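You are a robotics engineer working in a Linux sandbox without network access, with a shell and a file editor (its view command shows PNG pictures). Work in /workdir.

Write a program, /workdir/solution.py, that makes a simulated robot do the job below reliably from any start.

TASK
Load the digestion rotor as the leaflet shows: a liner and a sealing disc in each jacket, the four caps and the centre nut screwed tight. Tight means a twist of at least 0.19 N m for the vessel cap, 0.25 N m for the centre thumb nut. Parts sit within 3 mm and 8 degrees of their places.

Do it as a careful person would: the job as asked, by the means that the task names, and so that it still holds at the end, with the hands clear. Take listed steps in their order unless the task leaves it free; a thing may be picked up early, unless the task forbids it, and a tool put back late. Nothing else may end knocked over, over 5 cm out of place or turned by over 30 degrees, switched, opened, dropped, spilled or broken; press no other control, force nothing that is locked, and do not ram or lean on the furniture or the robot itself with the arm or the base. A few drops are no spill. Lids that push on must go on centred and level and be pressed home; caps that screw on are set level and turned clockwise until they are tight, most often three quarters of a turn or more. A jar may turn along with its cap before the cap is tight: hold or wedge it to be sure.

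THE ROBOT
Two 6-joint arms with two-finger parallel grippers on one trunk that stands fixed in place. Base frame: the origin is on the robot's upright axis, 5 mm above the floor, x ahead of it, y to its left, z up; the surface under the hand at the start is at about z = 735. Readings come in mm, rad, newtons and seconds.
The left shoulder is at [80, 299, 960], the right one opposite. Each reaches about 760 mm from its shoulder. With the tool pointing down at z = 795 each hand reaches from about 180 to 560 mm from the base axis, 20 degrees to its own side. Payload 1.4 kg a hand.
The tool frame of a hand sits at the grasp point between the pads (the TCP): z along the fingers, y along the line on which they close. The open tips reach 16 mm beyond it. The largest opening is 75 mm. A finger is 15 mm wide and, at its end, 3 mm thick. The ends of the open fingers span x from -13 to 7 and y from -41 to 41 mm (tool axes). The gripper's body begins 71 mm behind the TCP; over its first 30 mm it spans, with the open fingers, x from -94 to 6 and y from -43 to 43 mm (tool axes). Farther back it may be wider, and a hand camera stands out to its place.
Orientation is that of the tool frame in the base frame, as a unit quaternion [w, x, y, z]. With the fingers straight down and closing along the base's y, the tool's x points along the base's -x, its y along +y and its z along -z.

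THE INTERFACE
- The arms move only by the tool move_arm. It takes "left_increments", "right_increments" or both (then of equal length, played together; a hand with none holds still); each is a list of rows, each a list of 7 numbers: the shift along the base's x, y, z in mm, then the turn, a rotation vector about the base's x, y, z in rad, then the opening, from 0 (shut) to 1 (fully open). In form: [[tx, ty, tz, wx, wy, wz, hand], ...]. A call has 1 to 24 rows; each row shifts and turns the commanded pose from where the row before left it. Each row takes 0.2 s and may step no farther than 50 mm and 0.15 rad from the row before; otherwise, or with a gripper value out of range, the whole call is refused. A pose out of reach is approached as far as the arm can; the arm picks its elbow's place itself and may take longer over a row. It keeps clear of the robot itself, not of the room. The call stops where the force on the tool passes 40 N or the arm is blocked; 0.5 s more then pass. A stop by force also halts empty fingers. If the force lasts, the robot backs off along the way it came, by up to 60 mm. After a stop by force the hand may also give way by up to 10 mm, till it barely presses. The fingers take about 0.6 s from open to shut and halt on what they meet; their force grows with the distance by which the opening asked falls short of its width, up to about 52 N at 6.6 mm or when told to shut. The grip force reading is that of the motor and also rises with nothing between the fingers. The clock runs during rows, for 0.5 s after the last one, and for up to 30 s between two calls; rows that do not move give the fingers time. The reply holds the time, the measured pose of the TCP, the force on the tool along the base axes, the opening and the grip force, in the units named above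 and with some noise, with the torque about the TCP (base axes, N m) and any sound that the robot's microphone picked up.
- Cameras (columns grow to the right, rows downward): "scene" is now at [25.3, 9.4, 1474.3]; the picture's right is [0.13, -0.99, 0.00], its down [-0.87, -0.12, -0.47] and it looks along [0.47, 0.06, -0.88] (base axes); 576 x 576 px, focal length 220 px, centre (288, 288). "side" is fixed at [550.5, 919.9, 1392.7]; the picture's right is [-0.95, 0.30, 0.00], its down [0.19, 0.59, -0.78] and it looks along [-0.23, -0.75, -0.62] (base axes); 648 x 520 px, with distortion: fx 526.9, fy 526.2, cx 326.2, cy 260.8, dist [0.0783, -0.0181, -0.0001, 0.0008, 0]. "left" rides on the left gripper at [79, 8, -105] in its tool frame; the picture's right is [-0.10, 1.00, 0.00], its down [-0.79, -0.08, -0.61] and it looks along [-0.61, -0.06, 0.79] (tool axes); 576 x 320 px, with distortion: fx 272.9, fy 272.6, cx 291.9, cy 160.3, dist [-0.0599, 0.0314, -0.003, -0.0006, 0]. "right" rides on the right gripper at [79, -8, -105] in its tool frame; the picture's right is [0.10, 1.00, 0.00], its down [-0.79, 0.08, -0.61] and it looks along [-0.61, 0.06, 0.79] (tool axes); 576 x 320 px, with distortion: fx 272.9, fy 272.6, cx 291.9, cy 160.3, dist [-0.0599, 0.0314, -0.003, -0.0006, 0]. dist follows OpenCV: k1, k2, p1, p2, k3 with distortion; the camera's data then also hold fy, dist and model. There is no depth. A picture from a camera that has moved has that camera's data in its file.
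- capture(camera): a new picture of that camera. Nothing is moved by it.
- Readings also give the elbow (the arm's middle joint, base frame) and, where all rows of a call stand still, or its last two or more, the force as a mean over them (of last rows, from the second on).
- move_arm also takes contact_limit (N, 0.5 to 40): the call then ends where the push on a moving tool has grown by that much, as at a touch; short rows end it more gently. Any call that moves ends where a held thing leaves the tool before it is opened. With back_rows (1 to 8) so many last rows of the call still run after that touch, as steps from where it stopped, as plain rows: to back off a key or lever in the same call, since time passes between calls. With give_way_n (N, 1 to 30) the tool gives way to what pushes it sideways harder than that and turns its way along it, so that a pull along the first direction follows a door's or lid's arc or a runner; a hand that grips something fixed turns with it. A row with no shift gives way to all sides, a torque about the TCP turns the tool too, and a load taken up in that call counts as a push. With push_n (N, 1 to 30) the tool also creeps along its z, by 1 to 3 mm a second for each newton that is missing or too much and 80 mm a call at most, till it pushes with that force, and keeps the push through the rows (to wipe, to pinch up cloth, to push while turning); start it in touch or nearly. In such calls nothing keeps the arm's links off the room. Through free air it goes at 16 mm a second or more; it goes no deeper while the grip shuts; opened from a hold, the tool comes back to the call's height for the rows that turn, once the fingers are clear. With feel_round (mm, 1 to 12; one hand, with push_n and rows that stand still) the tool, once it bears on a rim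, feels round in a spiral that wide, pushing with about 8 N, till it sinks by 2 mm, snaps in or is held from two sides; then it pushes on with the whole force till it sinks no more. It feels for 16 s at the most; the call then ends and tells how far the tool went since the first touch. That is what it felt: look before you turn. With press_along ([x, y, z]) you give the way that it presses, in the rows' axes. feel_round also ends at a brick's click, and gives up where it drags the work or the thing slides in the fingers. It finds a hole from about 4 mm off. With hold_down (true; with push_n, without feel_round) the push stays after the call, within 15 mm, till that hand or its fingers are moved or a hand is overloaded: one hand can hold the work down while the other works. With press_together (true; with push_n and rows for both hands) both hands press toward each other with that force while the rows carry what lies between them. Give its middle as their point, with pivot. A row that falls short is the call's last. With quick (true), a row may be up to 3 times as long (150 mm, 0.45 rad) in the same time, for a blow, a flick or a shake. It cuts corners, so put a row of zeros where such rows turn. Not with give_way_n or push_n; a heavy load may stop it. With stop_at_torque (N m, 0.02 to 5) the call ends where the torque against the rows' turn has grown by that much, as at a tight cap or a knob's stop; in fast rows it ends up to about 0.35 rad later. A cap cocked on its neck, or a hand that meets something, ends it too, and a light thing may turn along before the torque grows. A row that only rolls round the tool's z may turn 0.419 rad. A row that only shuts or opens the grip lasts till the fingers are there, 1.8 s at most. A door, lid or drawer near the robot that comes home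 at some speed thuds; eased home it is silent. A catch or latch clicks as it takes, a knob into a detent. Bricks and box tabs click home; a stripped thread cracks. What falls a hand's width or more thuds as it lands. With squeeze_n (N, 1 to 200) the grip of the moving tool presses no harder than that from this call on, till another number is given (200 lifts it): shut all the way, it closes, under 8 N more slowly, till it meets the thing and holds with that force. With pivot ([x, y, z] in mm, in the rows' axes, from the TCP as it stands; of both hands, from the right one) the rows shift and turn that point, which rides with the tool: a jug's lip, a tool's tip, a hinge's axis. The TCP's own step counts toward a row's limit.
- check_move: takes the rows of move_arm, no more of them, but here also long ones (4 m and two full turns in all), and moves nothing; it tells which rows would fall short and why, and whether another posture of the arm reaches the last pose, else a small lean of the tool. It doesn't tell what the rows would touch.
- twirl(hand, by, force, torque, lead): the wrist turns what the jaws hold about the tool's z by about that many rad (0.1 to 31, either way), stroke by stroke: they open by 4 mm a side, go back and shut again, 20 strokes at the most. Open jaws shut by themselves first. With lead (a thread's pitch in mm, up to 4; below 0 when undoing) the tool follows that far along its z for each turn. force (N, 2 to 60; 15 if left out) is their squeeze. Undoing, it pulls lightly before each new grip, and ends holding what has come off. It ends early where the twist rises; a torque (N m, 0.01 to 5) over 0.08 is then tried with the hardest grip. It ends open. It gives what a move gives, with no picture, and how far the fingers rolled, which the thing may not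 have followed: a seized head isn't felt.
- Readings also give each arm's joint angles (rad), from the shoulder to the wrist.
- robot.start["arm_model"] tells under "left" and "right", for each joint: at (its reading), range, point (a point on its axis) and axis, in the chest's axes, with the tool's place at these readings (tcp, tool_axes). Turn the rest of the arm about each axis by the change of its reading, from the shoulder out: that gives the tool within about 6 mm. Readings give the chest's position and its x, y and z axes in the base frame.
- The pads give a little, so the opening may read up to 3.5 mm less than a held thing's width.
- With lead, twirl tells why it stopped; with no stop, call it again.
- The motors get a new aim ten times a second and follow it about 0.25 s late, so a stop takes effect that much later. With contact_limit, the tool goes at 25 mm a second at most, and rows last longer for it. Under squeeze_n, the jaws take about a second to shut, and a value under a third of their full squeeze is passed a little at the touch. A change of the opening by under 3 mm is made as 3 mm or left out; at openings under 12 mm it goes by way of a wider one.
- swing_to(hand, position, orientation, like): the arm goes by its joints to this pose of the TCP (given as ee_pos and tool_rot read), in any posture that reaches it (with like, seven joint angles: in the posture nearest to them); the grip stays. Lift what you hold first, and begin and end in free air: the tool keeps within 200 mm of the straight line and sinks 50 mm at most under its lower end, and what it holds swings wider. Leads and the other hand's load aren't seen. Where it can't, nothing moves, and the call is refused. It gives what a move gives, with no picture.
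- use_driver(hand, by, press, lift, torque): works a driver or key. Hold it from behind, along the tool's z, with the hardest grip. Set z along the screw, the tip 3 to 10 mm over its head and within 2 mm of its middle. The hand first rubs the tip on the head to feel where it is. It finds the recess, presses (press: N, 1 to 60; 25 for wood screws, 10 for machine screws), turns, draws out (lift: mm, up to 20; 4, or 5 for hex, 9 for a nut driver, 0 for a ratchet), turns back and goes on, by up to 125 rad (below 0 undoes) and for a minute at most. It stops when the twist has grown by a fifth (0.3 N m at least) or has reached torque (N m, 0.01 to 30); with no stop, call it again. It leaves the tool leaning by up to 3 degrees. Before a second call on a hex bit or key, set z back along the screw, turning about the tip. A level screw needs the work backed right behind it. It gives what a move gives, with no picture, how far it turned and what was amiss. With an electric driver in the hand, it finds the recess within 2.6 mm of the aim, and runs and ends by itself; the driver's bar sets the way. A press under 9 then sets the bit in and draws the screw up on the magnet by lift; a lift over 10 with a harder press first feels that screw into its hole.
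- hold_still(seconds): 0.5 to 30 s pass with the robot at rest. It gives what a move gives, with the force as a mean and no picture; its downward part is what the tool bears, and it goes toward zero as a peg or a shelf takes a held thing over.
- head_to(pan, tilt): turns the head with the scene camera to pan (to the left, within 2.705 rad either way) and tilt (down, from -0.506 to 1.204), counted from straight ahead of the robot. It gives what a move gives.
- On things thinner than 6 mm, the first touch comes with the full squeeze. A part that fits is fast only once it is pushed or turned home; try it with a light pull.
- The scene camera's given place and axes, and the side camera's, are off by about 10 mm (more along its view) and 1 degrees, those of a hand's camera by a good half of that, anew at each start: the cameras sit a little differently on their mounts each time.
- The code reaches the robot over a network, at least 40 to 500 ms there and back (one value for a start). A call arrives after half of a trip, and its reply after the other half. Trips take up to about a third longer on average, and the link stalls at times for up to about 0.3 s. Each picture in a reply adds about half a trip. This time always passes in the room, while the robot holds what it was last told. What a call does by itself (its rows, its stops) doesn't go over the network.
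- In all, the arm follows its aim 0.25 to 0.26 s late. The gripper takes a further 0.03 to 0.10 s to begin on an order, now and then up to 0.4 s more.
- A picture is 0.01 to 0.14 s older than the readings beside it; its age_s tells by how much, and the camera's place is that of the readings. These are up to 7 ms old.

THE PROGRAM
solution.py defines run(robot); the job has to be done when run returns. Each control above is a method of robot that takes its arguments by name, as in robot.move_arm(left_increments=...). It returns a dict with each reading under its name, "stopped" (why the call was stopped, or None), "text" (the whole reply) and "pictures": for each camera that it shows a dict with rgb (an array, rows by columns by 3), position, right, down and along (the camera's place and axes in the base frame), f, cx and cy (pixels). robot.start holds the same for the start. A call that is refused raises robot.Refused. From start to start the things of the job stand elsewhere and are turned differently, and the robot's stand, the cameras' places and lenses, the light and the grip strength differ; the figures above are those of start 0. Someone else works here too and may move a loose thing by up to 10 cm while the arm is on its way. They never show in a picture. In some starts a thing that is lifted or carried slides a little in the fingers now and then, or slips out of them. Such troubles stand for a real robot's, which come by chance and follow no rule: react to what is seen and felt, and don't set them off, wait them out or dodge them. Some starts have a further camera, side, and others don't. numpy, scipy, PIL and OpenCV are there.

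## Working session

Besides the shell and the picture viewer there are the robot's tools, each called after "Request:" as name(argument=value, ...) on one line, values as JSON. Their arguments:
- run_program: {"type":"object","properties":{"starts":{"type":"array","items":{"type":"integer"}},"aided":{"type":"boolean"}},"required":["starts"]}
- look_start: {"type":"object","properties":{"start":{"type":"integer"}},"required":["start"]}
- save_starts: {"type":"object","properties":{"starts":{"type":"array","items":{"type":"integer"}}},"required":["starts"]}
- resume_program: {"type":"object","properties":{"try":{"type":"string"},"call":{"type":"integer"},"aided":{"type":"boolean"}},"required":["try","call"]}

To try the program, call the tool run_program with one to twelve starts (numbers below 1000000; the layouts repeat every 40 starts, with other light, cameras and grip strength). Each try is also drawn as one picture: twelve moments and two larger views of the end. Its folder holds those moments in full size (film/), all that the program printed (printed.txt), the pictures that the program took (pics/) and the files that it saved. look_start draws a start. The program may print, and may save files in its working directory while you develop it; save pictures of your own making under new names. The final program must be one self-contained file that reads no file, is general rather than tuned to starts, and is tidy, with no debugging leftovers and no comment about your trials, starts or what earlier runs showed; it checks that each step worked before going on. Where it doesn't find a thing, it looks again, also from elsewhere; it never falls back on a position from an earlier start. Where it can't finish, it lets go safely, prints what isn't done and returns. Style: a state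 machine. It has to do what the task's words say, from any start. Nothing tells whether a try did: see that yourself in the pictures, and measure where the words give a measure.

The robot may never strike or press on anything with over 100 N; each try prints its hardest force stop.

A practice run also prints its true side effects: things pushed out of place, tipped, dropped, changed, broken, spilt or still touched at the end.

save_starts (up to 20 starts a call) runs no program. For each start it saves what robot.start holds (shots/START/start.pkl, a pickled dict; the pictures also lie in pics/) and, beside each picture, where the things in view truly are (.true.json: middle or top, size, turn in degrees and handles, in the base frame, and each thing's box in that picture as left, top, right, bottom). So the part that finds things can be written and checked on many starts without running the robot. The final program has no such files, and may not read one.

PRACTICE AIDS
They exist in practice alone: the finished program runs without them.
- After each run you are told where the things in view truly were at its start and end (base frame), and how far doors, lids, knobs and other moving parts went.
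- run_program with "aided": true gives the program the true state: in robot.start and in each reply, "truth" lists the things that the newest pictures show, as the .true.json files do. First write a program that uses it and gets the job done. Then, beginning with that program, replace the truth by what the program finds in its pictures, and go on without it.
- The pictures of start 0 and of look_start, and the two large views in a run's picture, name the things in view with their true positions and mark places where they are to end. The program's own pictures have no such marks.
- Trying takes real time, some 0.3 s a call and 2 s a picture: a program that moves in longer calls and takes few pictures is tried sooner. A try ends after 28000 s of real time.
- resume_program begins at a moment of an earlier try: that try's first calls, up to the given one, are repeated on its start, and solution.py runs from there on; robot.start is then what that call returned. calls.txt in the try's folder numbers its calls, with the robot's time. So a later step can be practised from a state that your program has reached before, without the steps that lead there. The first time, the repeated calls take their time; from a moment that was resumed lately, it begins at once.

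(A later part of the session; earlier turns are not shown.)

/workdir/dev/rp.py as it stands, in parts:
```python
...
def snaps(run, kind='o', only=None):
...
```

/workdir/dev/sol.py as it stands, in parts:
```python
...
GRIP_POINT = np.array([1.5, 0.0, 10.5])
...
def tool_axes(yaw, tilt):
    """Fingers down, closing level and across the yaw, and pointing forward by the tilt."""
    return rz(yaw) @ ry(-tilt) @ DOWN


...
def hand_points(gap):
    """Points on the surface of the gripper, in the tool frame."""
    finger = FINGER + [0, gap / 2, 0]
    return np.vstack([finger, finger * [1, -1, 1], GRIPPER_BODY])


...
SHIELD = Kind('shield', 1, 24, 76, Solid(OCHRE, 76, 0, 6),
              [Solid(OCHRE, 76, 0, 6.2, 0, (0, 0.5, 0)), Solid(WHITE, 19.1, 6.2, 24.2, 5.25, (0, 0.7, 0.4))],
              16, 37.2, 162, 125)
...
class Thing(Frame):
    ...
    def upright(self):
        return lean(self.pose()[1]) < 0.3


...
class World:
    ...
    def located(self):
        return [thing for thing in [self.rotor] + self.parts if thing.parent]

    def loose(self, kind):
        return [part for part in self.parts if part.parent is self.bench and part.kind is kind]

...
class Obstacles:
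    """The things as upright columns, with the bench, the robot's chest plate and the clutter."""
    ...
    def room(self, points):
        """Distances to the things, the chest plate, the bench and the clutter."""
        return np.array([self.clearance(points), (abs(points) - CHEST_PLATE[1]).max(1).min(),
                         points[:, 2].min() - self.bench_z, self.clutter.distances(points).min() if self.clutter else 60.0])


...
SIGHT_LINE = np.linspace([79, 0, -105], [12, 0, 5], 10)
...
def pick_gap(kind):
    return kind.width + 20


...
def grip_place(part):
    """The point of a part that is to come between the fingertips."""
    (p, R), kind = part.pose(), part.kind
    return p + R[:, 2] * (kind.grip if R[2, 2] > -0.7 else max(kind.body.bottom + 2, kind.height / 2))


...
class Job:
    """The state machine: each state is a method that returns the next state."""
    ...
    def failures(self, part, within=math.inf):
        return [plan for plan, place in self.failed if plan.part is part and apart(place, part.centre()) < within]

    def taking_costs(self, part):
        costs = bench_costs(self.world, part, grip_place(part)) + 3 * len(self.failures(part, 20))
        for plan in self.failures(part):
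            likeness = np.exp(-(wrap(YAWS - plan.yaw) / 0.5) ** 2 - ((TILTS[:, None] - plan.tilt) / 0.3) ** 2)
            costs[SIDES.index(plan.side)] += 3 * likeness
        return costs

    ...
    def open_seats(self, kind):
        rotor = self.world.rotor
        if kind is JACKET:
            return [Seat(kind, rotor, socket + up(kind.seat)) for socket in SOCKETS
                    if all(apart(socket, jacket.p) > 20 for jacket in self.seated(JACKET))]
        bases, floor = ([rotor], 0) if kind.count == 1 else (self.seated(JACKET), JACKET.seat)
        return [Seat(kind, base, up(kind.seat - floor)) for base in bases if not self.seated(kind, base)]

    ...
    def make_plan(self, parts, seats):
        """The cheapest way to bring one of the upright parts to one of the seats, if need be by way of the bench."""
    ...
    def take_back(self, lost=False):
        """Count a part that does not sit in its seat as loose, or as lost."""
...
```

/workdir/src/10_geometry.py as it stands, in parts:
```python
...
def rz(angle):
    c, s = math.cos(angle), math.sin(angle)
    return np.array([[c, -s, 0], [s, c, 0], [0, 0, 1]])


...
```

```bash
cd /workdir && cat src/30_things.py dev/T_shield.py build.sh dev/hook.py
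```

```text
# ---------------------------------------------------------------- the things of the job

OTHER, WHITE, OCHRE, RED, BLUE, NAVY, BLACK, STEEL = range(8)
END, WALL, BORE = range(3)
HEX_NORMALS = circle(1, 0, 6)[:3, :2]


class Solid:
    """A round or six-sided prism along z. The bevels are those of its foot, its top and its bore's mouth."""

    def __init__(self, colour, radius, bottom, top, bore=0.0, bevels=(0, 0, 0), six_sided=False, at=(0, 0)):
        self.colour, self.radius, self.bottom, self.top = colour, radius, bottom, top
        self.bore, self.six_sided, self.at = bore, six_sided, np.array([at[0], at[1], 0.0])
        if six_sided:
            outward, slide = np.repeat(circle(1, 0, 6), 6, 0), np.tile(np.linspace(-.45, .45, 6), 6)[:, None]
        else:
            outward, slide = circle(1, 0, 72 if radius > 40 else 28 if radius > 11 else 12), 0
        along = np.cross(up(1), outward)
        rims = [(radius, bottom, 1, -1, bevels[0]), (radius, top, 1, 1, bevels[1])]
        rims += [(bore, bottom, -1, -1, 0), (bore, top, -1, 1, bevels[2])] if bore else []
        self.corners = np.vstack([r * (outward + slide * along) + up(z) for r, z, _, _, _ in rims])
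        self.wall_cuts = np.vstack([bevel * out * outward for _, _, out, _, bevel in rims])
        self.end_cuts = np.repeat([up(bevel * end) for _, _, _, end, bevel in rims], len(outward), 0)
        self.tangents = np.tile(along, (len(rims), 1))

    def crossing(self, eye, rays, radius):
        """Where rays enter and leave the endless prism of this radius."""
        if self.six_sided:
            start, rate = HEX_NORMALS @ eye[:2], rays[:, :2] @ HEX_NORMALS.T + 1e-12
            a, b = (-radius - start) / rate, (radius - start) / rate
            return np.minimum(a, b).max(1), np.maximum(a, b).min(1)
        a, b = rays[:, 0] ** 2 + rays[:, 1] ** 2 + 1e-12, rays[:, :2] @ eye[:2]
        square = b * b - a * (eye[:2] @ eye[:2] - radius ** 2)
        root = np.sqrt(np.maximum(square, 0))
        return np.where(square > 0, (-b - root) / a, np.inf), np.where(square > 0, (root - b) / a, -np.inf)

    def hit(self, eye, rays):
        """Distance along each ray and the face that it meets."""
        eye = eye - self.at
        a, b = (self.bottom - eye[2]) / (rays[:, 2] + 1e-12), (self.top - eye[2]) / (rays[:, 2] + 1e-12)
        near, far = np.minimum(a, b), np.maximum(a, b)
        enter, leave = self.crossing(eye, rays, self.radius)
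        distance, face = np.maximum(near, enter), np.where(enter > near, WALL, END)
        if self.bore:
            bore_enter, bore_leave = self.crossing(eye, rays, self.bore)
            within = (bore_enter < distance) & (distance < bore_leave)
            distance, face = np.where(within, bore_leave, distance), np.where(within, BORE, face)
        return np.where((distance < np.minimum(far, leave)) & (distance > 0), distance, np.inf), face

    def outline(self, eye):
        """Points on the rims and sides as seen from the eye, without and with the bevels, and their tangents."""
        eye = eye - self.at
        facing_wall, facing_end = (((eye - self.corners) * cuts).sum(1) for cuts in (self.wall_cuts, self.end_cuts))
        on_end = (facing_wall * facing_end < 0) & (abs(facing_wall) > abs(facing_end))
        rims = self.corners - np.where(on_end[:, None], self.wall_cuts, self.end_cuts)
        if self.six_sided:
            angles, radius = (np.arange(6) + .5) * PI / 3, self.radius / math.cos(PI / 6)
        else:
            half = math.acos(min(1.0, self.radius / max(1e-6, math.hypot(eye[0], eye[1]))))
            angles, radius = bearing(eye) + np.array([-half, half]), self.radius
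        count = int(np.clip((self.top - self.bottom) / 3, 2, 14))
        angle, z = grid(angles, self.bottom + (self.top - self.bottom) * (np.arange(count) + .5) / count).T
        sides = np.c_[radius * np.cos(angle), radius * np.sin(angle), z]
        return (np.vstack([self.corners, sides]) + self.at, np.vstack([rims, sides]) + self.at,
                np.vstack([self.tangents, np.tile(up(1), (len(z), 1))]))


SOCKETS = np.array([(39.0, 39.0, 0), (-39.0, 39.0, 0), (-39.0, -39.0, 0), (39.0, -39.0, 0)])
ROTOR_SOLIDS = [Solid(WHITE, 88, 3.6, 16, 0, (0, 2, 0)), Solid(WHITE, 10.1, 16, 124.8), Solid(STEEL, 4.5, 124.8, 161.3)] + \
               [Solid(NAVY, 23, 16, 31.8, 17.9, (0, 0, 2), True, socket) for socket in SOCKETS]

# body: the prism that a search looks for; grip and width: where the fingers take the part;
# entry and seat: height of its foot over the bench where it first meets its place, and where it rests.
Kind = namedtuple('Kind', 'name count height radius body solids grip width entry seat')
ROTOR = Kind('rotor', 1, 162, 88, ROTOR_SOLIDS[0], ROTOR_SOLIDS, 0, 0, 0, 0)
JACKET = Kind('jacket', 4, 80, 20, Solid(OCHRE, 19, 0, 80),
              [Solid(OCHRE, 17.7, 0, 17.8, six_sided=True), Solid(OCHRE, 18.75, 17.8, 80, 14.6, (0, 0, 1.2))],
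              70, 36.5, 32, 16)
LINER = Kind('liner', 4, 72, 17.3, Solid(WHITE, 14.8, 0, 72),
             [Solid(WHITE, 14.55, 0, 62, 11.45, (0.6, 0, 0)), Solid(WHITE, 17.3, 62, 72, 11.45, (0, 0.2, 1.4)),
              Solid(WHITE, 11.5, 0, 4)], 68, 33, 96, 34)
DISC = Kind('sealing disc', 4, 18, 16.5, Solid(RED, 16.5, 9.5, 18),
            [Solid(WHITE, 11.3, 0, 9.5, 0, (1.4, 0, 0)), Solid(RED, 16.5, 9.5, 18, 0, (0, 0.6, 0))],
            17, 31.7, 106, 96.5)
CAP = Kind('cap', 4, 38, 24.5, Solid(BLUE, 24, 0, 38),
           [Solid(BLUE, 24.35, 0, 38, 18.5, (1.4, 1.9, 0)), Solid(BLUE, 20, 31, 37.9)], 31, 47.5, 114.5, 94)
SHIELD = Kind('shield', 1, 24, 76, Solid(OCHRE, 76, 0, 6),
              [Solid(OCHRE, 76, 0, 6.2, 0, (0, 0.5, 0)), Solid(WHITE, 19.1, 6.2, 24.2, 5.25, (0, 0.7, 0.4))],
              16, 37.2, 162, 125)
NUT = Kind('centre nut', 1, 24, 19, Solid(BLACK, 19, 6, 24),
           [Solid(BLACK, 8, 0, 6), Solid(BLACK, 19, 6, 24, 5.1, (0, 0.6, 0.2))], 15, 36.5, 162, 157)
LEAFLET_ORDER = (JACKET, LINER, DISC, CAP, SHIELD, NUT)


class Thing(Frame):
    """The rotor or a part. Its parent is the bench, the thing that it sits on or the tool that holds it."""

    def __init__(self, belief, kind):
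        super().__init__(belief, None, np.zeros(3), EYE, np.zeros(6))
        self.kind = kind
        self.support = 0.0      # share of its outline that the last picture of it confirmed
        self.seen_in = None     # the last picture that confirmed it
        self.certain = False    # seen too well to be something else
        self.flats_known = False

    def centre(self):
        p, R = self.pose()
        return p + R[:, 2] * self.kind.height / 2

    def bound(self):
        return math.hypot(self.kind.radius, self.kind.height / 2) + 1

    def rides_on(self, base):
        return self is base or isinstance(self.parent, Thing) and self.parent.rides_on(base)

    def upright(self):
        return lean(self.pose()[1]) < 0.3


def cast(things, eye, rays):
    """For each ray the distance, colour and face of what it meets first."""
    nearest, colour, face = np.full(len(rays), np.inf), np.full(len(rays), OTHER), np.full(len(rays), END)
    for thing in things:
        offset = thing.centre() - eye
        close = np.flatnonzero(offset @ offset - (rays @ offset) ** 2 < thing.bound() ** 2)
        if not len(close):
            continue
        p, R = thing.pose()
        local_eye, local_rays = (eye - p) @ R, rays[close] @ R
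        for solid in thing.kind.solids:
            distance, met = solid.hit(local_eye, local_rays)
            first = distance < nearest[close]
            index = close[first]
            nearest[index], colour[index], face[index] = distance[first], solid.colour, met[first]
    return nearest, colour, face



LEAFLET_ORDER_ALL = LEAFLET_ORDER
_choose = Job.choose
_open = Job.open_seats
def _open2(self, kind): return _open(self, kind) if kind is SHIELD else []
Job.open_seats = _open2
_ins = Job.insert
_cnt = [0]
def insert(self):
    k = _cnt[0]; _cnt[0] += 1
    off = rz(2.1 * k + self.robot.start['left_ee_pos'][0]) @ [4 + 1.2 * k, 0, 0]
    self.world.rotor.p = self.world.rotor.p + off; n0 = self.robot.n
    r = _ins(self); print('SPIRAL', off, r.__name__, self.robot.n - n0)
    if r.__name__ != 'release': self.world.rotor.p = self.world.rotor.p - off
    self.touched_rotor(10)
    return r
Job.insert = insert
_chk = Job.check
def check(self):
    r = _chk(self)
    if _cnt[0] < 6:
        self.take_back(); self.failed.clear()
    return r
Job.check = check
#!/bin/bash
# [T=dev/test file] ./build.sh [UNTIL expr] [RESUME tuple]
cd /workdir
cat src/*.py > dev/sol.py
( echo "import os; os.environ['OMP_NUM_THREADS']='1'; os.environ['OPENBLAS_NUM_THREADS']='1'"; cat dev/sol.py dev/dbg.py $T; echo "UNTIL='''${1:-False}'''"; echo "RESUME=${2:-None}"; echo "SNAP=True"; cat dev/hook.py ) > solution.py
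[ -z "$T" ] && cp solution.py dev/hooked.py
true


# ================= development hooks (not part of the final program)
import sys, os, time, pickle, traceback, types
np.set_printoptions(precision=1, suppress=True, linewidth=220)
_G = types.SimpleNamespace(**globals())
class Spy:
    def __init__(s, r, n=0): s.r, s.start, s.Refused, s.n, s.t, s.truth, s.job = r, r.start, r.Refused, n, 0, None, None
    def __getattr__(s, name):
        def call(**kw):
            s.n += 1; d = getattr(s.r, name)(**kw); s.t = d.get('time_s', s.t)
            if name == 'capture': s.truth = d.get('truth')
            else:
                k = 'left' if 'left_increments' in kw else 'right'; rows = kw.get(k + '_increments', [])
                a = s.job.arms[k]; q = read_angles(k, d)
                with open('moves.pkl', 'ab') as f: pickle.dump((s.n, s.t, k, kw, {x: d[x] for x in d if x.startswith(k) or x == 'stopped'}, a.aim, q), f)
                print('     #%d %s %s n%d t%.0f' % (s.n, name[:4], k[0], len(rows), s.t), 'p', np.array(d[k + '_ee_pos']), 'e', forward(q)[0] - forward(a.aim)[0], np.rint((q - a.aim) * 1e3).astype(int), 'F', np.rint(d[k + '_force']).astype(int), 'Tz', d[k + '_wrist_torque'][2], 'gap', d[k + '_finger_gap'], *['%s=%s' % i for i in kw.items() if 'incr' not in i[0]])
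                for ln in d['text'].split('\n'):
                    if not ln.startswith(('time_s', 'left_', 'right_', 'chest', 'head', 'left joints', 'right joints')): print('   |', ln[:260])
            return d
        return call
def _short(t): return t.kind.name.split()[-1][0]
_fails = []
def _hook(spy):
    conf, fm = World.confirm, World.find_missing
    def confirm(W, v, t):
        r = conf(W, v, t)
        if r is False: _fails.append(t)
        return r
    def find_missing(W, v):
        if v is None: return
        before = W.located(); t0 = time.process_time(); fm(W, v)
        print('      found', *['%s%s s%.2f lean%.0f' % (t.kind.name, t.p.round(), t.support, np.degrees(lean(t.R))) for t in W.located() if t not in before], 'missing', [k.name for k in W.missing()], 'cpu%.1f' % (time.process_time() - t0))
        cv2.imwrite('v%04d.jpg' % spy.n, overlay(_G, W, v, 1.5)[..., ::-1])
    World.confirm, World.find_missing = confirm, find_missing
    fs, ff, fh = World.find_seated, World.find_flats, World.find_held
    def find_seated(W, v, t, base, foot, R):
        r = fs(W, v, t, base, foot, R); print('      SEATED', t.kind.name.split()[-1], r, *(t.p - foot).round(1), 'lean %.1f' % np.degrees(lean(t.R)), 'sup %.2f' % t.support)
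        cv2.imwrite('v%04d.jpg' % spy.n, overlay(_G, W, v, 1.5)[..., ::-1]); return r
    def find_flats(W, v, t):
        ff(W, v, t); c = [u for u in spy.truth or [] if u['name'] == 'pressure jacket' and norm(u['centre'] - t.centre()) < 30]
        print('      FLATS', t.flats_known, '%.2f' % v.mm_per_pixel(t.centre()), *['%.1f' % wrap(u['yaw'] - np.degrees(bearing(t.pose()[1][:, 0])), 60) for u in c])
    def find_held(W, v, t):
        seen = t.seen_in is v; r = fh(W, v, t)
        if not seen: print('      FINDHELD', r if t.seen_in is v or not r else 'Blind', t.support)
        return r
    World.find_seated, World.find_flats, World.find_held = find_seated, find_flats, find_held
    tn, fe = Job.turn, World.find_ends
    def turn(j, target):
        r = tn(j, target); print('turned %.2f of %.2f' % (j.turned, target), r); return r
    def find_ends(W, v, t):
        r = fe(W, v, t)
        if r: print('      FLIPPED')
        return r
    Job.turn, World.find_ends = turn, find_ends
    obs = World.observe
    def observe(W, name, picture, *a, **k):
        t0 = time.process_time()
        if SNAP: _save(spy, 'o%04d' % spy.n, (name, picture, a, k, spy.truth))
        before = W.located(); _fails.clear(); v = obs(W, name, picture, *a, **k)
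        print('   #%d look %s cpu%.1f' % (spy.n, name, time.process_time() - t0), 'bench %.1f' % W.bench.p[2], 'rotor', W.rotor.p[:2], '%.3f' % bearing(W.rotor.R[:, 0]),
              *['%s%d' % (_short(t), 100 * t.support) for t in W.located() if t.seen_in is v], *['!%s%s' % (_short(t), t.p[:2].round()) for t in _fails], *['GONE %s' % _short(t) for t in before if not t.parent])
        for t in W.parts:
            if isinstance(t.parent, Tool): print('      held', t.p + t.R[:, 2] * t.kind.grip - GRIP_POINT, 'lean %.1f' % np.degrees(lean(t.pose()[1])), 'sup %.2f' % t.support)
        part = spy.job.plan and spy.job.plan.part
        if spy.truth and part and part.parent:
            c = [t for t in spy.truth if NAMES.get(t['name']) == part.kind.name and norm(t['centre'] - part.centre()) < 30]
            if c: print('      truth', c[0]['centre'], c[0]['centre'] - part.centre(), 'yaw', c[0]['yaw'], '%.1f' % wrap(c[0]['yaw'] - np.degrees(bearing(part.pose()[1][:, 0])), 60), 'tilt', c[0]['tilt'])
            seat = spy.job.plan.seat
            if c and seat and isinstance(part.parent, Tool):
                ref = [u['centre'] - b.centre() for b in spy.job.seated(JACKET) for u in spy.truth if u['name'] == 'pressure jacket' and norm(u['centre'] - b.centre()) < 25 and seat.base in (b, W.rotor)]
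                if ref: print('      REL', part.kind.name.split()[-1], *((c[0]['centre'] - part.centre() - np.mean(ref, 0)) @ rz(spy.job.plan.yaw)).round(1), '%.1f' % spy.job.plan.tilt)
        cv2.imwrite('v%04d.jpg' % spy.n, overlay(_G, W, v, 1.5)[..., ::-1])
        return v
    World.observe = observe
def _save(spy, name, extra):
    class P(pickle.Pickler):
        def persistent_id(s, o):
            if o is spy: return 'robot'
            if isinstance(o, View): return 'view'
            if isinstance(o, Clutter):
                if not hasattr(o, 'saved'): o.saved = True; np.save('clutter.npy', o.field.astype(np.int16))
                return 'clutter'
            if isinstance(o, Kind): return 'kind:' + o.name
            if isinstance(o, type) and globals().get(o.__name__) is o and o.__module__ == __name__: return 'class:' + o.__name__
    with open('snaps.pkl', 'ab') as f:
        import io; b = io.BytesIO(); j = spy.job
        pass
        P(b).dump((j, extra)); pickle.dump((name, b.getvalue()), f)
def _load(folder, name, spy):
    import io
    class U(pickle.Unpickler):
        def persistent_load(s, k):
            if k == 'robot': return spy
            if k == 'view': return 'old view'
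            if k == 'clutter':
                c = Clutter.__new__(Clutter); c.field = np.load(folder + '/clutter.npy').astype(float); return c
            if k.startswith('kind:'): return next(x for x in LEAFLET_ORDER + (ROTOR,) if x.name == k[5:])
            return globals()[k[6:]]
    with open(folder + '/snaps.pkl', 'rb') as f:
        while True:
            n, b = pickle.load(f)
            if n == name: break
    j, extra = U(io.BytesIO(b)).load()
    if j.world.clutter: j.world.clutter.bench = j.world.bench
    return j, extra
class _Quit(BaseException): pass
def run(robot):
    out = sys.stdout; sys.stdout = open('out.txt', 'w', buffering=1); T0 = time.time()
    spy = Spy(robot); _hook(spy); first = None
    if RESUME:
        spy.n = RESUME[1]; job, first = _load('/workdir/runs/' + RESUME[0], 's%04d' % RESUME[1], spy)
        fresh = Job.__new__(Job)
    else: job = Job(spy)
    spy.job = job; depth = [0]; counts = {}
    def wrap_state(name):
        f = getattr(Job, name)
        def g(self):
            p = self.plan; counts[name] = counts.get(name, 0) + 1
            print('== #%d t%.0f w%.0f' % (spy.n, spy.t, time.time() - T0), name, *(() if not p or name == 'choose' else (p.part.kind.name, self.world.parts.index(p.part), p.part.pose()[0], p.side, 'cost %.1f tilt %.2f yaw %.2f' % (p.cost, p.tilt, wrap(p.yaw)), p.spot if p.spot is not None else '')))
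            _save(spy, 's%04d' % spy.n, name)
            if eval(UNTIL): raise _Quit
            return f(self)
        g.__name__ = name; setattr(Job, name, g)
    names = list(Job.__dict__); 
    for name in names[names.index('survey'):]:
        if callable(Job.__dict__[name]) and Job.__dict__[name].__code__.co_argcount == 1 : wrap_state(name)
    if first: Job.survey = getattr(Job, RESUME[2] if len(RESUME) > 2 else first)
    try: job.run()
    except _Quit: print('quit')
    except Exception: traceback.print_exc(file=sys.stdout); print(traceback.format_exc()[-400:], file=out)
    print('t%.0f w%.0f n%d' % (spy.t, time.time() - T0, spy.n), [len(job.seated(k)) for k in LEAFLET_ORDER], len(job.tight), *['%s%d' % (k[:6], v) for k, v in counts.items()], file=out)
    print('bias', [a.bias for a in job.arms.values()], 'errors', *[t.errors * 1e3 for t in job.world.tools.values()], sep='\n')
    sys.stdout = out
```

```bash
cd /workdir && ls runs | tail -8 && grep -v " move \|truth" runs/033_start153/out.txt | cut -c1-220 | sed -n 20,70p
```

```text
032_start150
032_start151
032_start152
032_start153
032_start155
033_start153
033_start155
033_start84
      held [1.1 0.  0.1] lean 1.0 sup 0.91
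   #32 look right cpu0.1 bench 744.8 rotor [521.6 -47.6] -1.615 s91 j98 j94 d79
      held [ 1.  0. -0.] lean 0.2 sup 0.91
   #36 look right cpu0.1 bench 744.9 rotor [521.6 -47.4] -1.614 s90 j97 j92 d75
      held [ 1.  0. -0.] lean 0.1 sup 0.91
== #36 t66 w60 insert shield 0 [522.  -48.1 912.2] right cost 1.0 tilt 0.40 yaw 0.52 
SPIRAL [-4.   0.2  0. ] release 2
== #38 t70 w65 release shield 0 [519.2 -47.1 870.9] right cost 1.0 tilt 0.40 yaw 0.52 
== #41 t74 w68 check shield 0 [518.6 -45.9 870.4] right cost 1.0 tilt 0.40 yaw 0.52 
   #42 look right cpu0.2 bench 745.5 rotor [517. -46.] -1.612 s95 j98 j95 j100 d76 l96
      SEATED shield True 0.0 0.1 0.9 lean 0.1 sup 0.96
== #42 t74 w69 choose
   #43 look scene cpu0.2 bench 745.2 rotor [521.1 -46.7] -1.623 r89 s95 j94 j99 j99 j99 c98 c99 d100 d100 d96 l99 l99 l99 l97
== #43 t74 w71 search shield 0 [520.5 -47.4 125.3] right cost 1.0 tilt 0.40 yaw 0.52 
   #46 look scene cpu0.3 bench 745.0 rotor [521.3 -46.7] -1.622 r55 j94 j99 j97 j98 c97 c100 c99 c100 d100 d100 d96 l99 l99 l98 l97 n99 !d[ 645. -101.] GONE d
      found missing ['shield', 'sealing disc'] cpu0.2
   #48 look right cpu0.2 bench 746.3 rotor [521.  -46.8] -1.618 r83 j97 c100 c100 l73 !j[528.  88.]
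      found sealing disc[ 645. -101.   -0.] s0.71 lean0 missing ['shield'] cpu0.1
   #50 look right cpu0.2 bench 746.7 rotor [520.8 -46.7] -1.615 r89 j95 c100 d53 d72 l95 !j[528.  88.]
      found missing ['shield'] cpu0.1
   #52 look right cpu0.2 bench 747.0 rotor [520.7 -46.8] -1.614 r85 c97 c100 d70 l80 !j[528.  87.]
      found missing ['shield'] cpu0.0
   #54 look right cpu0.4 bench 747.2 rotor [520.6 -47. ] -1.614 j97 j99 j65 d92 d77 l99 !r[521. -47.] !d[ 645. -101.]
      found missing ['shield'] cpu0.2
   #56 look right cpu0.3 bench 747.1 rotor [520.6 -47. ] -1.615 j59 d80 l99 !r[521. -47.] !j[528.  87.] !d[503. 180.] GONE d
      found missing ['shield', 'sealing disc'] cpu0.1
   #58 look right cpu0.3 bench 747.3 rotor [520.6 -47. ] -1.615 d76 l93 !r[521. -47.] !j[528.  87.] !j[417. 162.]
      found missing ['shield', 'sealing disc'] cpu0.1
   #61 look left cpu0.3 bench 746.7 rotor [520.9 -47.2] -1.616 j97 j98 j98 l98 l98 !r[521. -47.] !d[ 645. -102.] GONE d
      found sealing disc[504. 180.  -0.] s0.97 lean0 missing ['shield', 'sealing disc'] cpu0.3
   #63 look left cpu0.2 bench 745.7 rotor [521.1 -47.5] -1.617 r82 j88 c100 c99 c100 l99 n93
      found missing ['shield', 'sealing disc'] cpu0.1
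   #65 look left cpu0.2 bench 745.0 rotor [521.5 -47. ] -1.616 r79 j97 j94 j85 c99 c100 d90 d59 l93
      found missing ['shield', 'sealing disc'] cpu0.1
   #68 look right cpu0.1 bench 745.3 rotor [521.3 -47.1] -1.616 r90 c100
      found sealing disc[ 646. -103.   -0.] s0.79 lean0 missing ['shield'] cpu0.1
   #70 look right cpu0.2 bench 746.4 rotor [521.3 -47.3] -1.615 j89 j96 j99 j99 d99 d75 d84 l92 l73
      found missing ['shield'] cpu0.0
   #72 look right cpu0.1 bench 746.6 rotor [521.4 -47.5] -1.615 r89 c100 c100 c100
      found missing ['shield'] cpu0.0
   #74 look right cpu0.4 bench 746.6 rotor [521.5 -47.4] -1.615 j99 j99 j68 d83 d73 d77 l92 !l[349.   3.] !l[533. 307.]
      found missing ['shield'] cpu0.1
   #76 look right cpu0.1 bench 747.1 rotor [521.8 -47.9] -1.618 r87 c100 c99 d73 l91
      found missing ['shield'] cpu0.0
   #78 look right cpu0.1 bench 746.8 rotor [522.4 -48.5] -1.621 r91 j80 c100 d75 l96
      found missing ['shield'] cpu0.0
   #80 look right cpu0.1 bench 746.7 rotor [522.1 -48.3] -1.620 r83 c100 d75
      found missing ['shield'] cpu0.0
   #82 look right cpu0.2 bench 746.3 rotor [521.9 -48.2] -1.618 j94 j100 j99 j98 d68 d81 l82
      found missing ['shield'] cpu0.0
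   #84 look right cpu0.1 bench 746.5 rotor [521.7 -47.9] -1.616 r84 c100 c99 c100 c100 n95
```

```bash
cd /workdir && grep -v "truth" runs/033_start84/out.txt | cut -c1-200 | sed -n 30,130p
```

```text
     #23 move r n5 t54 p [ 506.4 -253.   810.5] e [-4.5 -0.2 -7. ] [ 0 13  4  5  0  0] F [ 0  0 -4] Tz 0.04 gap 37.0
== #23 t54 w44 carry shield 0 [ 498.3 -267.4  771.3] right cost 1.0 tilt 0.40 yaw 0.13 
     #24 move r n18 t58 p [439.2  12.5 956. ] e [-1.9 -0.6 -7.1] [ 2 17 -6 14  0  5] F [7 6 1] Tz 0.02 gap 37.0
== #24 t58 w48 align shield 0 [444.3  -8.7 915.2] right cost 1.0 tilt 0.40 yaw 0.65 
   #25 look right cpu0.1 bench 739.0 rotor [445.9  -6.5] -1.726 s90 j68 l84
      held [0.1 0.1 1.2] lean 1.7 sup 0.90
     #26 move r n4 t60 p [440.7  15.3 940.1] e [-0.3 -1.  -6.5] [-1  7 11 -8  2  5] F [1 0 0] Tz 0.01 gap 37.0
     #27 move r n1 t60 p [440.7  14.4 942.6] e [-0.6 -2.1 -4.5] [-2  6  5  2 -1  1] F [-3 -4 -5] Tz 0.1 gap 37.0
     #28 move r n1 t61 p [442.6  14.9 945.1] e [ 0.7 -0.8 -2.2] [-2  3  4 -4  1  3] F [ 0 -1 -3] Tz 0.01 gap 37.0
   #29 look right cpu0.1 bench 739.3 rotor [445.8  -6.6] -1.726 s91 j63 l80
      held [0.2 0.1 1.1] lean 0.0 sup 0.91
     #30 move r n1 t62 p [440.2  14.8 946.9] e [-0.8 -1.6  0.1] [-1  1 -4 11 -1  2] F [ 1  0 -1] Tz 0.06 gap 37.0
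     #31 move r n1 t63 p [440.7  14.2 943.2] e [-0.2 -2.2 -3.1] [-3  1  9 -3  0  1] F [2 3 1] Tz 0.02 gap 37.0
     #32 move r n1 t64 p [440.2  14.9 946.4] e [-0.8 -1.6  0. ] [-2 -1 -1  8  1  2] F [ 2  2 -1] Tz -0.1 gap 37.0
   #33 look right cpu0.1 bench 739.3 rotor [445.8  -6.6] -1.726 s90 j60 l84
      held [0.2 0.1 1.1] lean 0.3 sup 0.91
     #34 move r n1 t65 p [439.4  16.6 946. ] e [-1.6 -0.4 -0.2] [ 2  0 -1  8 -2 -2] F [-2 -2 -2] Tz 0.0 gap 37.0
     #35 move r n1 t66 p [441.1  13.5 943.6] e [-2.3 -0.1 -2.6] [ 3  0  8  0 -1 -1] F [-8 -5 -4] Tz 0.0 gap 37.0
     #36 move r n1 t67 p [443.   13.8 946.7] e [-0.6  0.   0.5] [ 2 -2  1  1 -3 -1] F [-2 -2 -2] Tz 0.0 gap 37.0
   #37 look right cpu0.1 bench 739.2 rotor [445.8  -6.6] -1.726 s90 j80 l85
      held [0.2 0.1 1.1] lean 0.0 sup 0.90
== #37 t67 w60 insert shield 0 [445.5  -6.7 906.7] right cost 1.0 tilt 0.40 yaw 0.65 
     #38 move r n7 t69 p [444.4  12.4 927.6] e [-1.6  1.7 -1.8] [ 3  7 -6  6  5 -6] F [3 5 1] Tz -0.11 gap 37.0
     #39 move r n5 t70 p [443.5  13.5 903.6] e [-2.5  2.6  3.1] [  5   1 -16  20   5  -3] F [2 1 4] Tz 0.0 gap 37.0
SPIRAL [ 2.6 -3.1  0. ] release 2
== #39 t70 w64 release shield 0 [446.   -7.5 864.4] right cost 1.0 tilt 0.40 yaw 0.65 
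     #40 move r n2 t72 p [443.2  13.8 904.8] e [-2.8  2.9  4.2] [  5   0 -18  23   8  -3] F [-2 -2 -1] Tz -0.01 gap 41.0
     #41 move r n2 t73 p [445.3  14.1 906.8] e [-0.8  3.2  6.2] [  3  -1 -22  20   8  -3] F [2 2 0] Tz -0.04 gap 47.0
     #42 move r n5 t75 p [448.   16.1 939.9] e [2.6 2.1 2.3] [  0   3 -10  -5   0   0] F [-3 -2 -3] Tz 0.03 gap 47.0
== #42 t75 w66 check shield 0 [449.8  -8.7 867.2] right cost 1.0 tilt 0.40 yaw 0.65 
   #43 look right cpu0.2 bench 739.8 rotor [449.7  -9.6] -1.727 s97 j76 d73 l83
      SEATED shield True -0.0 -0.0 1.2 lean 0.3 sup 0.98
== #43 t75 w67 choose
   #44 look scene cpu0.2 bench 739.6 rotor [447.7  -8.3] -1.737 r91 s97 j91 j96 j97 j94 c98 d100 d100 d100 d99 l99 l99 l97
== #44 t75 w69 approach shield 0 [447.4  -8.2 864.8] right cost 9.1 tilt 0.30 yaw 0.65 
     #45 move r n3 t78 p [447.7  17.3 946.1] e [3.1 2.1 2.2] [ -3   4 -12  -5   8   2] F [-1  0 -2] Tz 0.01 gap 57.0
   #46 look right cpu0.1 bench 740.2 rotor [447.8  -8.3] -1.738 s98 j85 d78 l83 l86
== #46 t78 w72 grasp shield 0 [447.8  -8.1 865.5] right cost 9.1 tilt 0.30 yaw 0.65 
     #47 move r n6 t80 p [443.3  17.5 899.8] e [-0.6  0.5 -1.3] [ 0  0  5 -5  4  0] F [5 3 2] Tz 0.05 gap 57.0
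   #48 look right cpu0.1 bench 740.9 rotor [447.9  -8.3] -1.738 s97 j85 d70 l77
     #49 move r n2 t82 p [443.8  17.  900.3] e [-0.1 -0.  -0.8] [-1 -1  5 -5  5  0] F [1 2 0] Tz 0.0 gap 37.2
     #50 move r n5 t84 p [444.9  17.5 941.2] e [0.9 0.6 0.7] [ 0  0 -2 -3  0  1] F [-4 -4 -3] Tz -0.02 gap 37.2
== #50 t84 w77 carry shield 0 [448.   -7.1 907.1] right cost 9.1 tilt 0.30 yaw 0.65 
     #51 move r n2 t85 p [446.7  15.7 957.5] e [ 1.2 -0.1 -1.7] [ -2  -2  11 -13   1   2] F [-3 -2 -2] Tz 0.02 gap 37.2
== #51 t85 w78 align shield 0 [448.2  -7.4 923.5] right cost 9.1 tilt 0.30 yaw 0.65 
   #52 look right cpu0.1 bench 741.2 rotor [447.9  -8.3] -1.738 s87 l84
      held [-0.4  0.2 -1.6] lean 0.1 sup 0.88
     #53 move r n4 t86 p [445.   14.6 937.7] e [-1.3  0.3 -4. ] [ 2 11 -6  8  1 -3] F [10  8  2] Tz -0.02 gap 37.2
     #54 move r n1 t87 p [445.2  14.7 939.1] e [-0.6 -0.3 -2.6] [-1  6 -1  3  2 -3] F [8 7 1] Tz -0.04 gap 37.2
     #55 move r n1 t88 p [444.3  17.4 941. ] e [ 0.   0.6 -0.7] [ 1  1  1 -2 -1 -3] F [8 6 0] Tz 0.03 gap 37.2
   #56 look right cpu0.1 bench 741.4 rotor [447.9  -8.3] -1.738 s89 j70 l85
      held [-0.4  0.2 -1.6] lean 0.1 sup 0.89
== #56 t88 w82 insert shield 0 [447.5  -8.1 907.2] right cost 9.1 tilt 0.30 yaw 0.65 
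     #57 move r n7 t90 p [444.2  18.4 927.3] e [-1.7 -3.9  2.2] [-3 -8  3 14 -1  5] F [ 0 -1  1] Tz 0.03 gap 37.2
     #58 move r n5 t92 p [443.9  17.7 899.1] e [-1.8 -4.7  2.9] [ -4  -3 -10  30  -3   3] F [3 2 6] Tz 0.06 gap 37.2
SPIRAL [1.8 4.9 0. ] release 2
== #58 t92 w86 release shield 0 [446.4  -7.2 866.8] right cost 9.1 tilt 0.30 yaw 0.65 
     #59 move r n2 t94 p [444.6  17.6 899.4] e [-1.2 -4.8  3.3] [-5 -4 -9 28 -3  3] F [3 2 0] Tz 0.01 gap 41.2
     #60 move r n2 t95 p [445.4  17.9 899.5] e [-0.4 -4.5  3.4] [-5 -4 -9 24 -4  5] F [4 2 0] Tz -0.04 gap 47.2
     #61 move r n4 t96 p [447.3  20.4 935.8] e [1.7 2.6 6.2] [  2 -13   2 -13  -1  -2] F [2 1 0] Tz 0.04 gap 47.2
== #61 t96 w90 check shield 0 [447.8  -7.  866.5] right cost 9.1 tilt 0.30 yaw 0.65 
   #62 look right cpu0.1 bench 741.9 rotor [449.9  -3.5] -1.738 s100 j83 d79 l82
      SEATED shield True 0.1 -0.0 0.7 lean 0.5 sup 1.00
== #62 t96 w91 choose
   #63 look scene cpu0.2 bench 741.8 rotor [447.3  -7.1] -1.722 r90 s95 j95 j97 j97 j92 c99 d100 d100 d100 d100 l99 l99 l98 n100
== #63 t96 w93 approach shield 0 [447.2  -6.8 867.2] right cost 9.3 tilt 0.30 yaw 0.65 
     #64 move r n2 t99 p [445.1  18.3 946. ] e [1.4 0.2 2.9] [-1 -1 -9  3 -1  1] F [ 0 -1 -2] Tz 0.0 gap 57.2
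   #65 look right cpu0.1 bench 742.2 rotor [447.4  -7.1] -1.722 s100 j82 d82 l82 l89
== #65 t99 w95 grasp shield 0 [447.2  -7.4 868.3] right cost 9.3 tilt 0.30 yaw 0.65 
     #66 move r n6 t101 p [442.9  17.6 901.5] e [-0.6 -0.4 -1. ] [ 2 -5 13 -9 -5 -1] F [-8 -8 -2] Tz 0.07 gap 57.2
   #67 look right cpu0.1 bench 742.7 rotor [447.4  -7.2] -1.723 s97 j86 d71 l78
     #68 move r n2 t103 p [443.8  18.1 902.9] e [0.3 0.1 0.3] [  1  -6  10 -11  -5  -1] F [ 0 -1  0] Tz -0.02 gap 37.0
     #69 move r n5 t105 p [444.   17.8 941.4] e [-0.3 -0.4 -1.4] [ 0 -1  7 -4  0  1] F [-10  -8  -6] Tz 0.04 gap 37.0
== #69 t105 w100 carry shield 0 [447.4  -8.7 907.2] right cost 9.3 tilt 0.30 yaw 0.65 
     #70 move r n2 t106 p [446.2  18.6 961.2] e [ 1.4 -0.3 -0.4] [-2  2 -2 -2  1  5] F [-6 -6 -4] Tz 0.06 gap 37.0
== #70 t106 w101 align shield 0 [449.3  -8.  926.9] right cost 9.3 tilt 0.30 yaw 0.65 
   #71 look right cpu0.1 bench 743.7 rotor [447.4  -7.2] -1.723 s91 j78 l84
      held [1.2 0.1 0.8] lean 0.2 sup 0.92
     #72 move r n4 t108 p [444.6  17.2 942.6] e [-0.2 -2.3 -1.8] [-4  7 -8 13  3  1] F [6 5 1] Tz 0.03 gap 37.0
     #73 move r n1 t109 p [444.2  17.9 942.9] e [-1.3 -0.8 -1.5] [ 0  6 -7 12  1  1] F [10  7  3] Tz 0.04 gap 37.0
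     #74 move r n1 t110 p [446.2  17.2 941.8] e [-0.7  0.2 -2.6] [ 0  4  3 -2  3  0] F [6 4 1] Tz -0.01 gap 37.0
   #75 look right cpu0.1 bench 743.8 rotor [447.4  -7.2] -1.723 s92 j67 l82
      held [1.2 0.1 0.8] lean 0.4 sup 0.92
     #76 move r n1 t111 p [445.3  17.8 942.2] e [-1.   0.6 -2.4] [2 4 1 1 0 0] F [ 0  0 -2] Tz -0.04 gap 37.0
     #77 move r n1 t112 p [445.8  17.2 942.3] e [-0.7  0.1 -2.4] [ 1  4  2  0  0 -1] F [ 2  1 -2] Tz -0.02 gap 37.0
   #78 look right cpu0.1 bench 743.8 rotor [447.4  -7.2] -1.723 s92 j67 l84
      held [1.2 0.1 0.8] lean 0.3 sup 0.92
     #79 move r n1 t113 p [445.9  17.1 942.3] e [-0.4 -0.3 -2.3] [0 4 2 0 1 2] F [ 3  2 -2] Tz -0.01 gap 37.0
     #80 move r n1 t113 p [445.3  18.1 942.8] e [-0.7  0.3 -1.8] [ 1  3  1  0  0 -1] F [ 3  2 -1] Tz -0.02 gap 37.0
   #81 look right cpu0.1 bench 743.9 rotor [447.4  -7.2] -1.723 s90 j64 l82
      held [1.2 0.1 0.8] lean 0.2 sup 0.91
     #82 move r n1 t114 p [446.2  17.  943.5] e [-0.1 -0.2 -1.1] [-1  2  1  0  1  0] F [-1  0 -4] Tz 0.02 gap 37.0
== #82 t114 w111 insert shield 0 [447.4  -7.7 909.8] right cost 9.3 tilt 0.30 yaw 0.65 
     #83 move r n8 t117 p [442.9  18.1 930.4] e [ 5.3 -0.3  1.9] [ -5   0  -3 -13  -7   4] F [8 5 0] Tz 0.06 gap 37.0
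     #84 move r n5 t118 p [442.3  17.8 902.5] e [ 5.4 -0.5  4.4] [ -4  -5  -5  -9 -10   5] F [ 0 -1 -1] Tz 0.02 gap 37.0
SPIRAL [-6.3 -1.2  0. ] release 2
== #84 t118 w115 release shield 0 [446.2  -7.9 869.9] right cost 9.3 tilt 0.30 yaw 0.65 
     #85 move r n2 t120 p [443.2  17.7 903.7] e [ 6.3 -0.6  5.6] [ -4  -6  -8  -9 -15   5] F [4 3 0] Tz 0.04 gap 41.0
     #86 move r n2 t121 p [443.2  17.4 903.6] e [ 6.3 -0.9  5.5] [ -4  -6  -7  -8 -15   5] F [ 1  0 -2] Tz 0.0 gap 47.0
     #87 move r n4 t122 p [446.4  19.3 942.9] e [2.8 1.8 8.6] [ -1  -9 -14   1   0   1] F [ 6  4 -1] Tz -0.04 gap 47.0
== #87 t122 w117 check shield 0 [447.   -8.3 870.3] right cost 9.3 tilt 0.30 yaw 0.65 
```

```bash
cd /workdir && cat > dev/T_shield.py <<'EOF'

_open = Job.open_seats
def _open2(self, kind): return _open(self, kind) if kind is SHIELD else []
Job.open_seats = _open2
_cnt = [0]; _off = [np.zeros(3)]
_place = Job.place_of
Job.place_of = staticmethod(lambda seat: _place(seat) + _off[0])
_carry = Job.carry
def carry(self):
    k = _cnt[0]; _cnt[0] += 1
    _off[0] = rz(2.1 * k + self.robot.start['left_ee_pos'][0]) @ [4 + 1.2 * k, 0, 0]
    return _carry(self)
Job.carry = carry
_tr = Job.touched_rotor
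def touched_rotor(self, hard=1.0):
    if hard == 10: print('SPIRAL HIT'); _off[0] = np.zeros(3)
    _tr(self, hard)
Job.touched_rotor = touched_rotor
_ins = Job.insert
def insert(self):
    off = _off[0]; n0 = self.robot.n
    r = _ins(self); print('SPIRAL', off, r.__name__, self.robot.n - n0)
    if r.__name__ == 'release': _off[0] = np.zeros(3)
    return r
Job.insert = insert
_chk = Job.check
def check(self):
    r = _chk(self)
    if _cnt[0] < 5:
        self.take_back(); self.failed.clear()
    return r
Job.check = check
EOF
cat src/10_geometry.py | sed -n 95,208p
```

```text
# ---------------------------------------------------------------- the robot's build

DOWN = np.diag([-1.0, 1.0, -1.0])
ARM_BASE = {'left': np.array([60.0, 300.0, 960.0]), 'right': np.array([60.0, -300.0, 960.0])}
UPPER_ARM, FOREARM, FOREARM_BEND, WRIST_LINK = 264.0, math.hypot(245, 60), math.atan2(60, 245), 74.0
WRIST_TO_TCP = np.array([44.0, 0.0, 166.3])
JOINT_LOW = np.array([-2.58, -1.535, 0.40, -1.535, -1.535, -2.059])
JOINT_HIGH = np.array([2.58, 2.059, 3.054, 1.535, 1.535, 2.059])
FULL_GAP = 75.0
GRIP_POINT = np.array([1.5, 0.0, 10.5])
BODY_COLUMNS = ((0, 0, 60, 1500), (65, 300, 66, 1010), (65, -300, 66, 1010))     # x, y, radius and top
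CHEST_PLATE = (np.array([-150.0, -445.0, 795.0]), np.array([163.0, 445.0, 860.0]))


def tool_axes(yaw, tilt):
    """Fingers down, closing level and across the yaw, and pointing forward by the tilt."""
    return rz(yaw) @ ry(-tilt) @ DOWN


def tool_yaw(R):
    return math.atan2(-R[0, 1], R[1, 1])


def link_ends(q):
    """Shoulder, elbow and the two wrist joints, from the arm's base."""
    swing, shoulder, elbow, wrist = q[:4]
    c, s, r, h = math.cos(swing), math.sin(swing), 20.0, 0.0
    points = [(r * c, r * s, h)]
    for length, angle in ((UPPER_ARM, shoulder), (FOREARM, shoulder + elbow - FOREARM_BEND),
                          (WRIST_LINK, shoulder + elbow + wrist)):
        r, h = r + length * math.sin(angle), h + length * math.cos(angle)
        points.append((r * c, r * s, h))
    return np.array(points)


def forward(q):
    """Pose of the TCP from the arm's base."""
    R = rz(q[0]) @ ry(q[1] + q[2] + q[3] - PI) @ rx(q[4]) @ rz(q[5]) @ DOWN
    return link_ends(q)[3] + R @ WRIST_TO_TCP, R


def inverse(p, R):
    """Joint angles for a pose of the TCP from the arm's base, or None beyond the reach."""
    wrist = p - R @ WRIST_TO_TCP
    swing = bearing(wrist)
    M = rz(-swing) @ R @ DOWN
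    pitch = math.atan2(M[0, 2], M[2, 2])
    r = math.hypot(wrist[0], wrist[1]) - 20 + WRIST_LINK * math.sin(pitch)
    h = wrist[2] + WRIST_LINK * math.cos(pitch)
    cosine = (r * r + h * h - UPPER_ARM ** 2 - FOREARM ** 2) / (2 * UPPER_ARM * FOREARM)
    if abs(cosine) > 1:
        return None
    bend = math.acos(cosine)
    shoulder = math.atan2(r, h) - math.atan2(FOREARM * math.sin(bend), UPPER_ARM + FOREARM * cosine)
    elbow = bend + FOREARM_BEND
    return np.array([swing, shoulder, elbow, pitch + PI - shoulder - elbow,
                     -math.asin(max(-1.0, min(1.0, M[1, 2]))), math.atan2(M[1, 0], M[1, 1])])


def jacobian(q):
    """Shift and turn of the TCP for a turn of each joint."""
    p, R = forward(q)
    columns = []
    for step in 1e-5 * np.eye(6):
        p1, R1 = forward(q + step)
        turn = R1 @ R.T
        columns.append(np.r_[p1 - p, turn[2, 1], turn[0, 2], turn[1, 0]] / 1e-5)
    return np.array(columns).T


def joint_margin(q):
    return -1.0 if q is None else float(min((q - JOINT_LOW).min(), (JOINT_HIGH - q).min()))


def gravity_load(q):
    """Each joint's load from the arm's weight, scaled by how far that joint gives."""
    pitch = q[1] + q[2] + q[3] - PI
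    wrist = -(99 + 60 * math.cos(q[4])) * math.sin(pitch)
    elbow = wrist + 2.4 * FOREARM * math.sin(q[1] + q[2] - FOREARM_BEND)
    shoulder = elbow + 3.6 * UPPER_ARM * math.sin(q[1])
    return np.array([0, shoulder, elbow, 4 * wrist, -240 * math.sin(q[4]) * math.cos(pitch), 0]) * 9.81e-3


def finger_points():
    points = []
    for z in np.r_[np.linspace(16, -55, 14), -62, -70]:
        rise = min(1.0, (16 - z) / 71)
        front, thick = -4 - 90 * rise, 3 + 22 * rise
        for x in np.linspace(front, 7, int((7 - front) / 6) + 2):
            points += [(x, 2 * rise, z), (x, thick, z)]
        for y in np.arange(2 * rise + 5, thick - 1, 5):
            points += [(front, y, z), (7, y, z)]
    return np.array(points)


FINGER = finger_points()
GRIPPER_BODY = np.vstack([box_points((-94, -43, -85), (6, 43, -66), 9),
                          box_points((-88, -30, -200), (-14, 30, -85), 15),
                          box_points((-14, -12, -116), (75, 12, -107), 12),
                          box_points((72, -22, -132), (103, 22, -100), 12),
                          box_points((-80, -95, -200), (-8, 95, -136), 24)])
FINGER_BACK = np.array([(7, 0, 17), (7, 3, 17), (7, 7, -12), (7, 24, -52), (7, 24, -75), (7, 0, -75)], float)
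FINGER_INSIDE = np.array([(7, 0, 17), (-6, 0, 17), (-19, 0, 0), (-45, 0, -36), (-90, 0, -60), (7, 0, -75)], float)
FINGER_OUTLINES = (((7, 2.3, 12), (7, 6.6, -12), 1), ((7, 7.4, -14), (7, 21.4, -48), 1),
                   ((-8.2, 0, 12), (-18, 0, 0), -1), ((-20.8, 0, -4), (-33.5, 0, -24), -1))


def hand_points(gap):
    """Points on the surface of the gripper, in the tool frame."""
    finger = FINGER + [0, gap / 2, 0]
    return np.vstack([finger, finger * [1, -1, 1], GRIPPER_BODY])
```

```bash
cd /workdir && cat dev/rp.py dev/q2.py dev/ed.py
```

```text
import os; os.environ['OMP_NUM_THREADS']='1'; os.environ['OPENBLAS_NUM_THREADS']='1'
import hooked as S, pickle, io, sys, glob
from hooked import *
from PIL import Image
def snaps(run, kind='o', only=None):
    folder=glob.glob('/workdir/runs/'+run)[0]
    class U(pickle.Unpickler):
        def persistent_load(s,k):
            if k=='robot': return None
            if k=='view': return 'old view'
            if k=='clutter':
                c=Clutter.__new__(Clutter); c.field=np.load(folder+'/clutter.npy',mmap_mode='r'); return c
            if k.startswith('kind:'): return next(x for x in LEAFLET_ORDER+(ROTOR,) if x.name==k[5:])
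            return getattr(S,k[6:])
    with open(folder+'/snaps.pkl','rb') as f:
        while True:
            try: n,b=pickle.load(f)
            except EOFError: return
            if n[0] in kind and (only is None or int(n[1:]) in only):
                j,e=U(io.BytesIO(b)).load()
                if j.world.clutter: j.world.clutter.bench=j.world.bench
                yield int(n[1:]),j,e
def save(ims,cols,f='/workdir/v/a.png'):
    h=max(i.shape[0] for i in ims); w=max(i.shape[1] for i in ims)
    ims=[np.pad(i,((0,h-i.shape[0]),(0,w-i.shape[1]),(0,0))) for i in ims]
    while len(ims)%cols: ims.append(0*ims[0])
    Image.fromarray(np.vstack([np.hstack(ims[i:i+cols]) for i in range(0,len(ims),cols)])).save(f)
def crop(W,v,t,sc=5,size=(90,150),gamma=.7):
    im=overlay(S,W,v,sc); c=v.project(t.centre())
    if v.camera.parent is not W.head: c=np.array([v.width,v.height])-1-c
    im=np.pad(im,((500,500),(500,500),(0,0))); x,y=(c*sc).astype(int)+500
    return (255*(im[y-size[1]*sc//2:y+size[1]*sc//2,x-size[0]*sc//2:x+size[0]*sc//2]/255)**gamma).astype(np.uint8)
from rp import *
import time
for run,n0,kind in (('030_start88',339,DISC),('030_start116',583,CAP)):
    for n,j,e in snaps(run,'s',[n0]): pass
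    W=j.world; part=W.loose(kind)[0]; p0=part.p.copy()
    for dx in (-20,-10,0,10,20):
        part.p=p0+[dx,0,0]; out=[]
        for k in range(4):
            t0=time.time(); c=j.make_plan([part],j.open_seats(kind)).cost
            if c<DRAG_COST: out.append('plan %.0f'%c); break
            pl=plan_dragging(W,part)
            if pl.cost==math.inf: out.append('INF'); break
            q=W.tools[pl.side].solve(top_of(part)+pl.dragging[0],pl.dragging[1])
            out.append('%s c%.0f t%.2f roll%.1f elb%.2f %s %.0fs'%(pl.side,pl.cost,pl.tilt,q[5],q[2],(pl.spot-top_of(part))[:2].round(),time.time()-t0)); part.p=pl.spot*[1,1,0]
        print(run,dx,*out,sep=' | ')
import glob
def sub(old,new,count=1):
    hits=[f for f in glob.glob('/workdir/src/*.py') if old in open(f).read()]
    assert len(hits)==1,(len(hits),old[:80])
    s=open(hits[0]).read(); assert count==0 or s.count(old)==count,(s.count(old),old[:80])
    open(hits[0],'w').write(s.replace(old,new))
def block(start,end,new):
    hits=[f for f in glob.glob('/workdir/src/*.py') if start in open(f).read()]
    assert len(hits)==1,(len(hits),start)
    s=open(hits[0]).read(); assert s.count(start)==1,start
    a=s.index(start); b=s.index(end,a+len(start)) if end else len(s)
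    open(hits[0],'w').write(s[:a]+new+s[b:])
```

```bash
cd /workdir && ./build.sh "spy.n>2200" && cd dev && cat > q5.py <<'EOF'
from rp import *
for run,n0 in (('033_start153',42),('033_start84',43)):
    for n,j,e in snaps(run,'s',[n0]): pass
    W=j.world; part=W.loose(SHIELD)[0]
    c=j.taking_costs(part); print(c.min(), part.p, part.upright(), len(j.failures(part)))
    ob=Obstacles(W,[part]); R=tool_axes(0.52,0.4); pts=hand_points(pick_gap(SHIELD))@R.T+grip_place(part)-R@GRIP_POINT
    print(ob.room(pts), ob.room(SIGHT_LINE@R.T+grip_place(part)-R@GRIP_POINT))
    print(j.make_plan([part],j.open_seats(SHIELD))[:1], j.found, len(W.located()))
EOF
python q5.py
```

```text
7.779620769977738e-07 [520.6 -47.3 125. ] True 0
[ 20.7 217.4 133.8 182. ] [  7.3 256.7 142.  224. ]
(np.float64(9.257160385993666),) 19 19
0.00017102580392446248 [447.4  -8.9 125. ] True 0
[ 20.7 144.2 133.8 186. ] [  7.3 183.4 142.  238. ]
(np.float64(8.883496510522747),) 19 19
```

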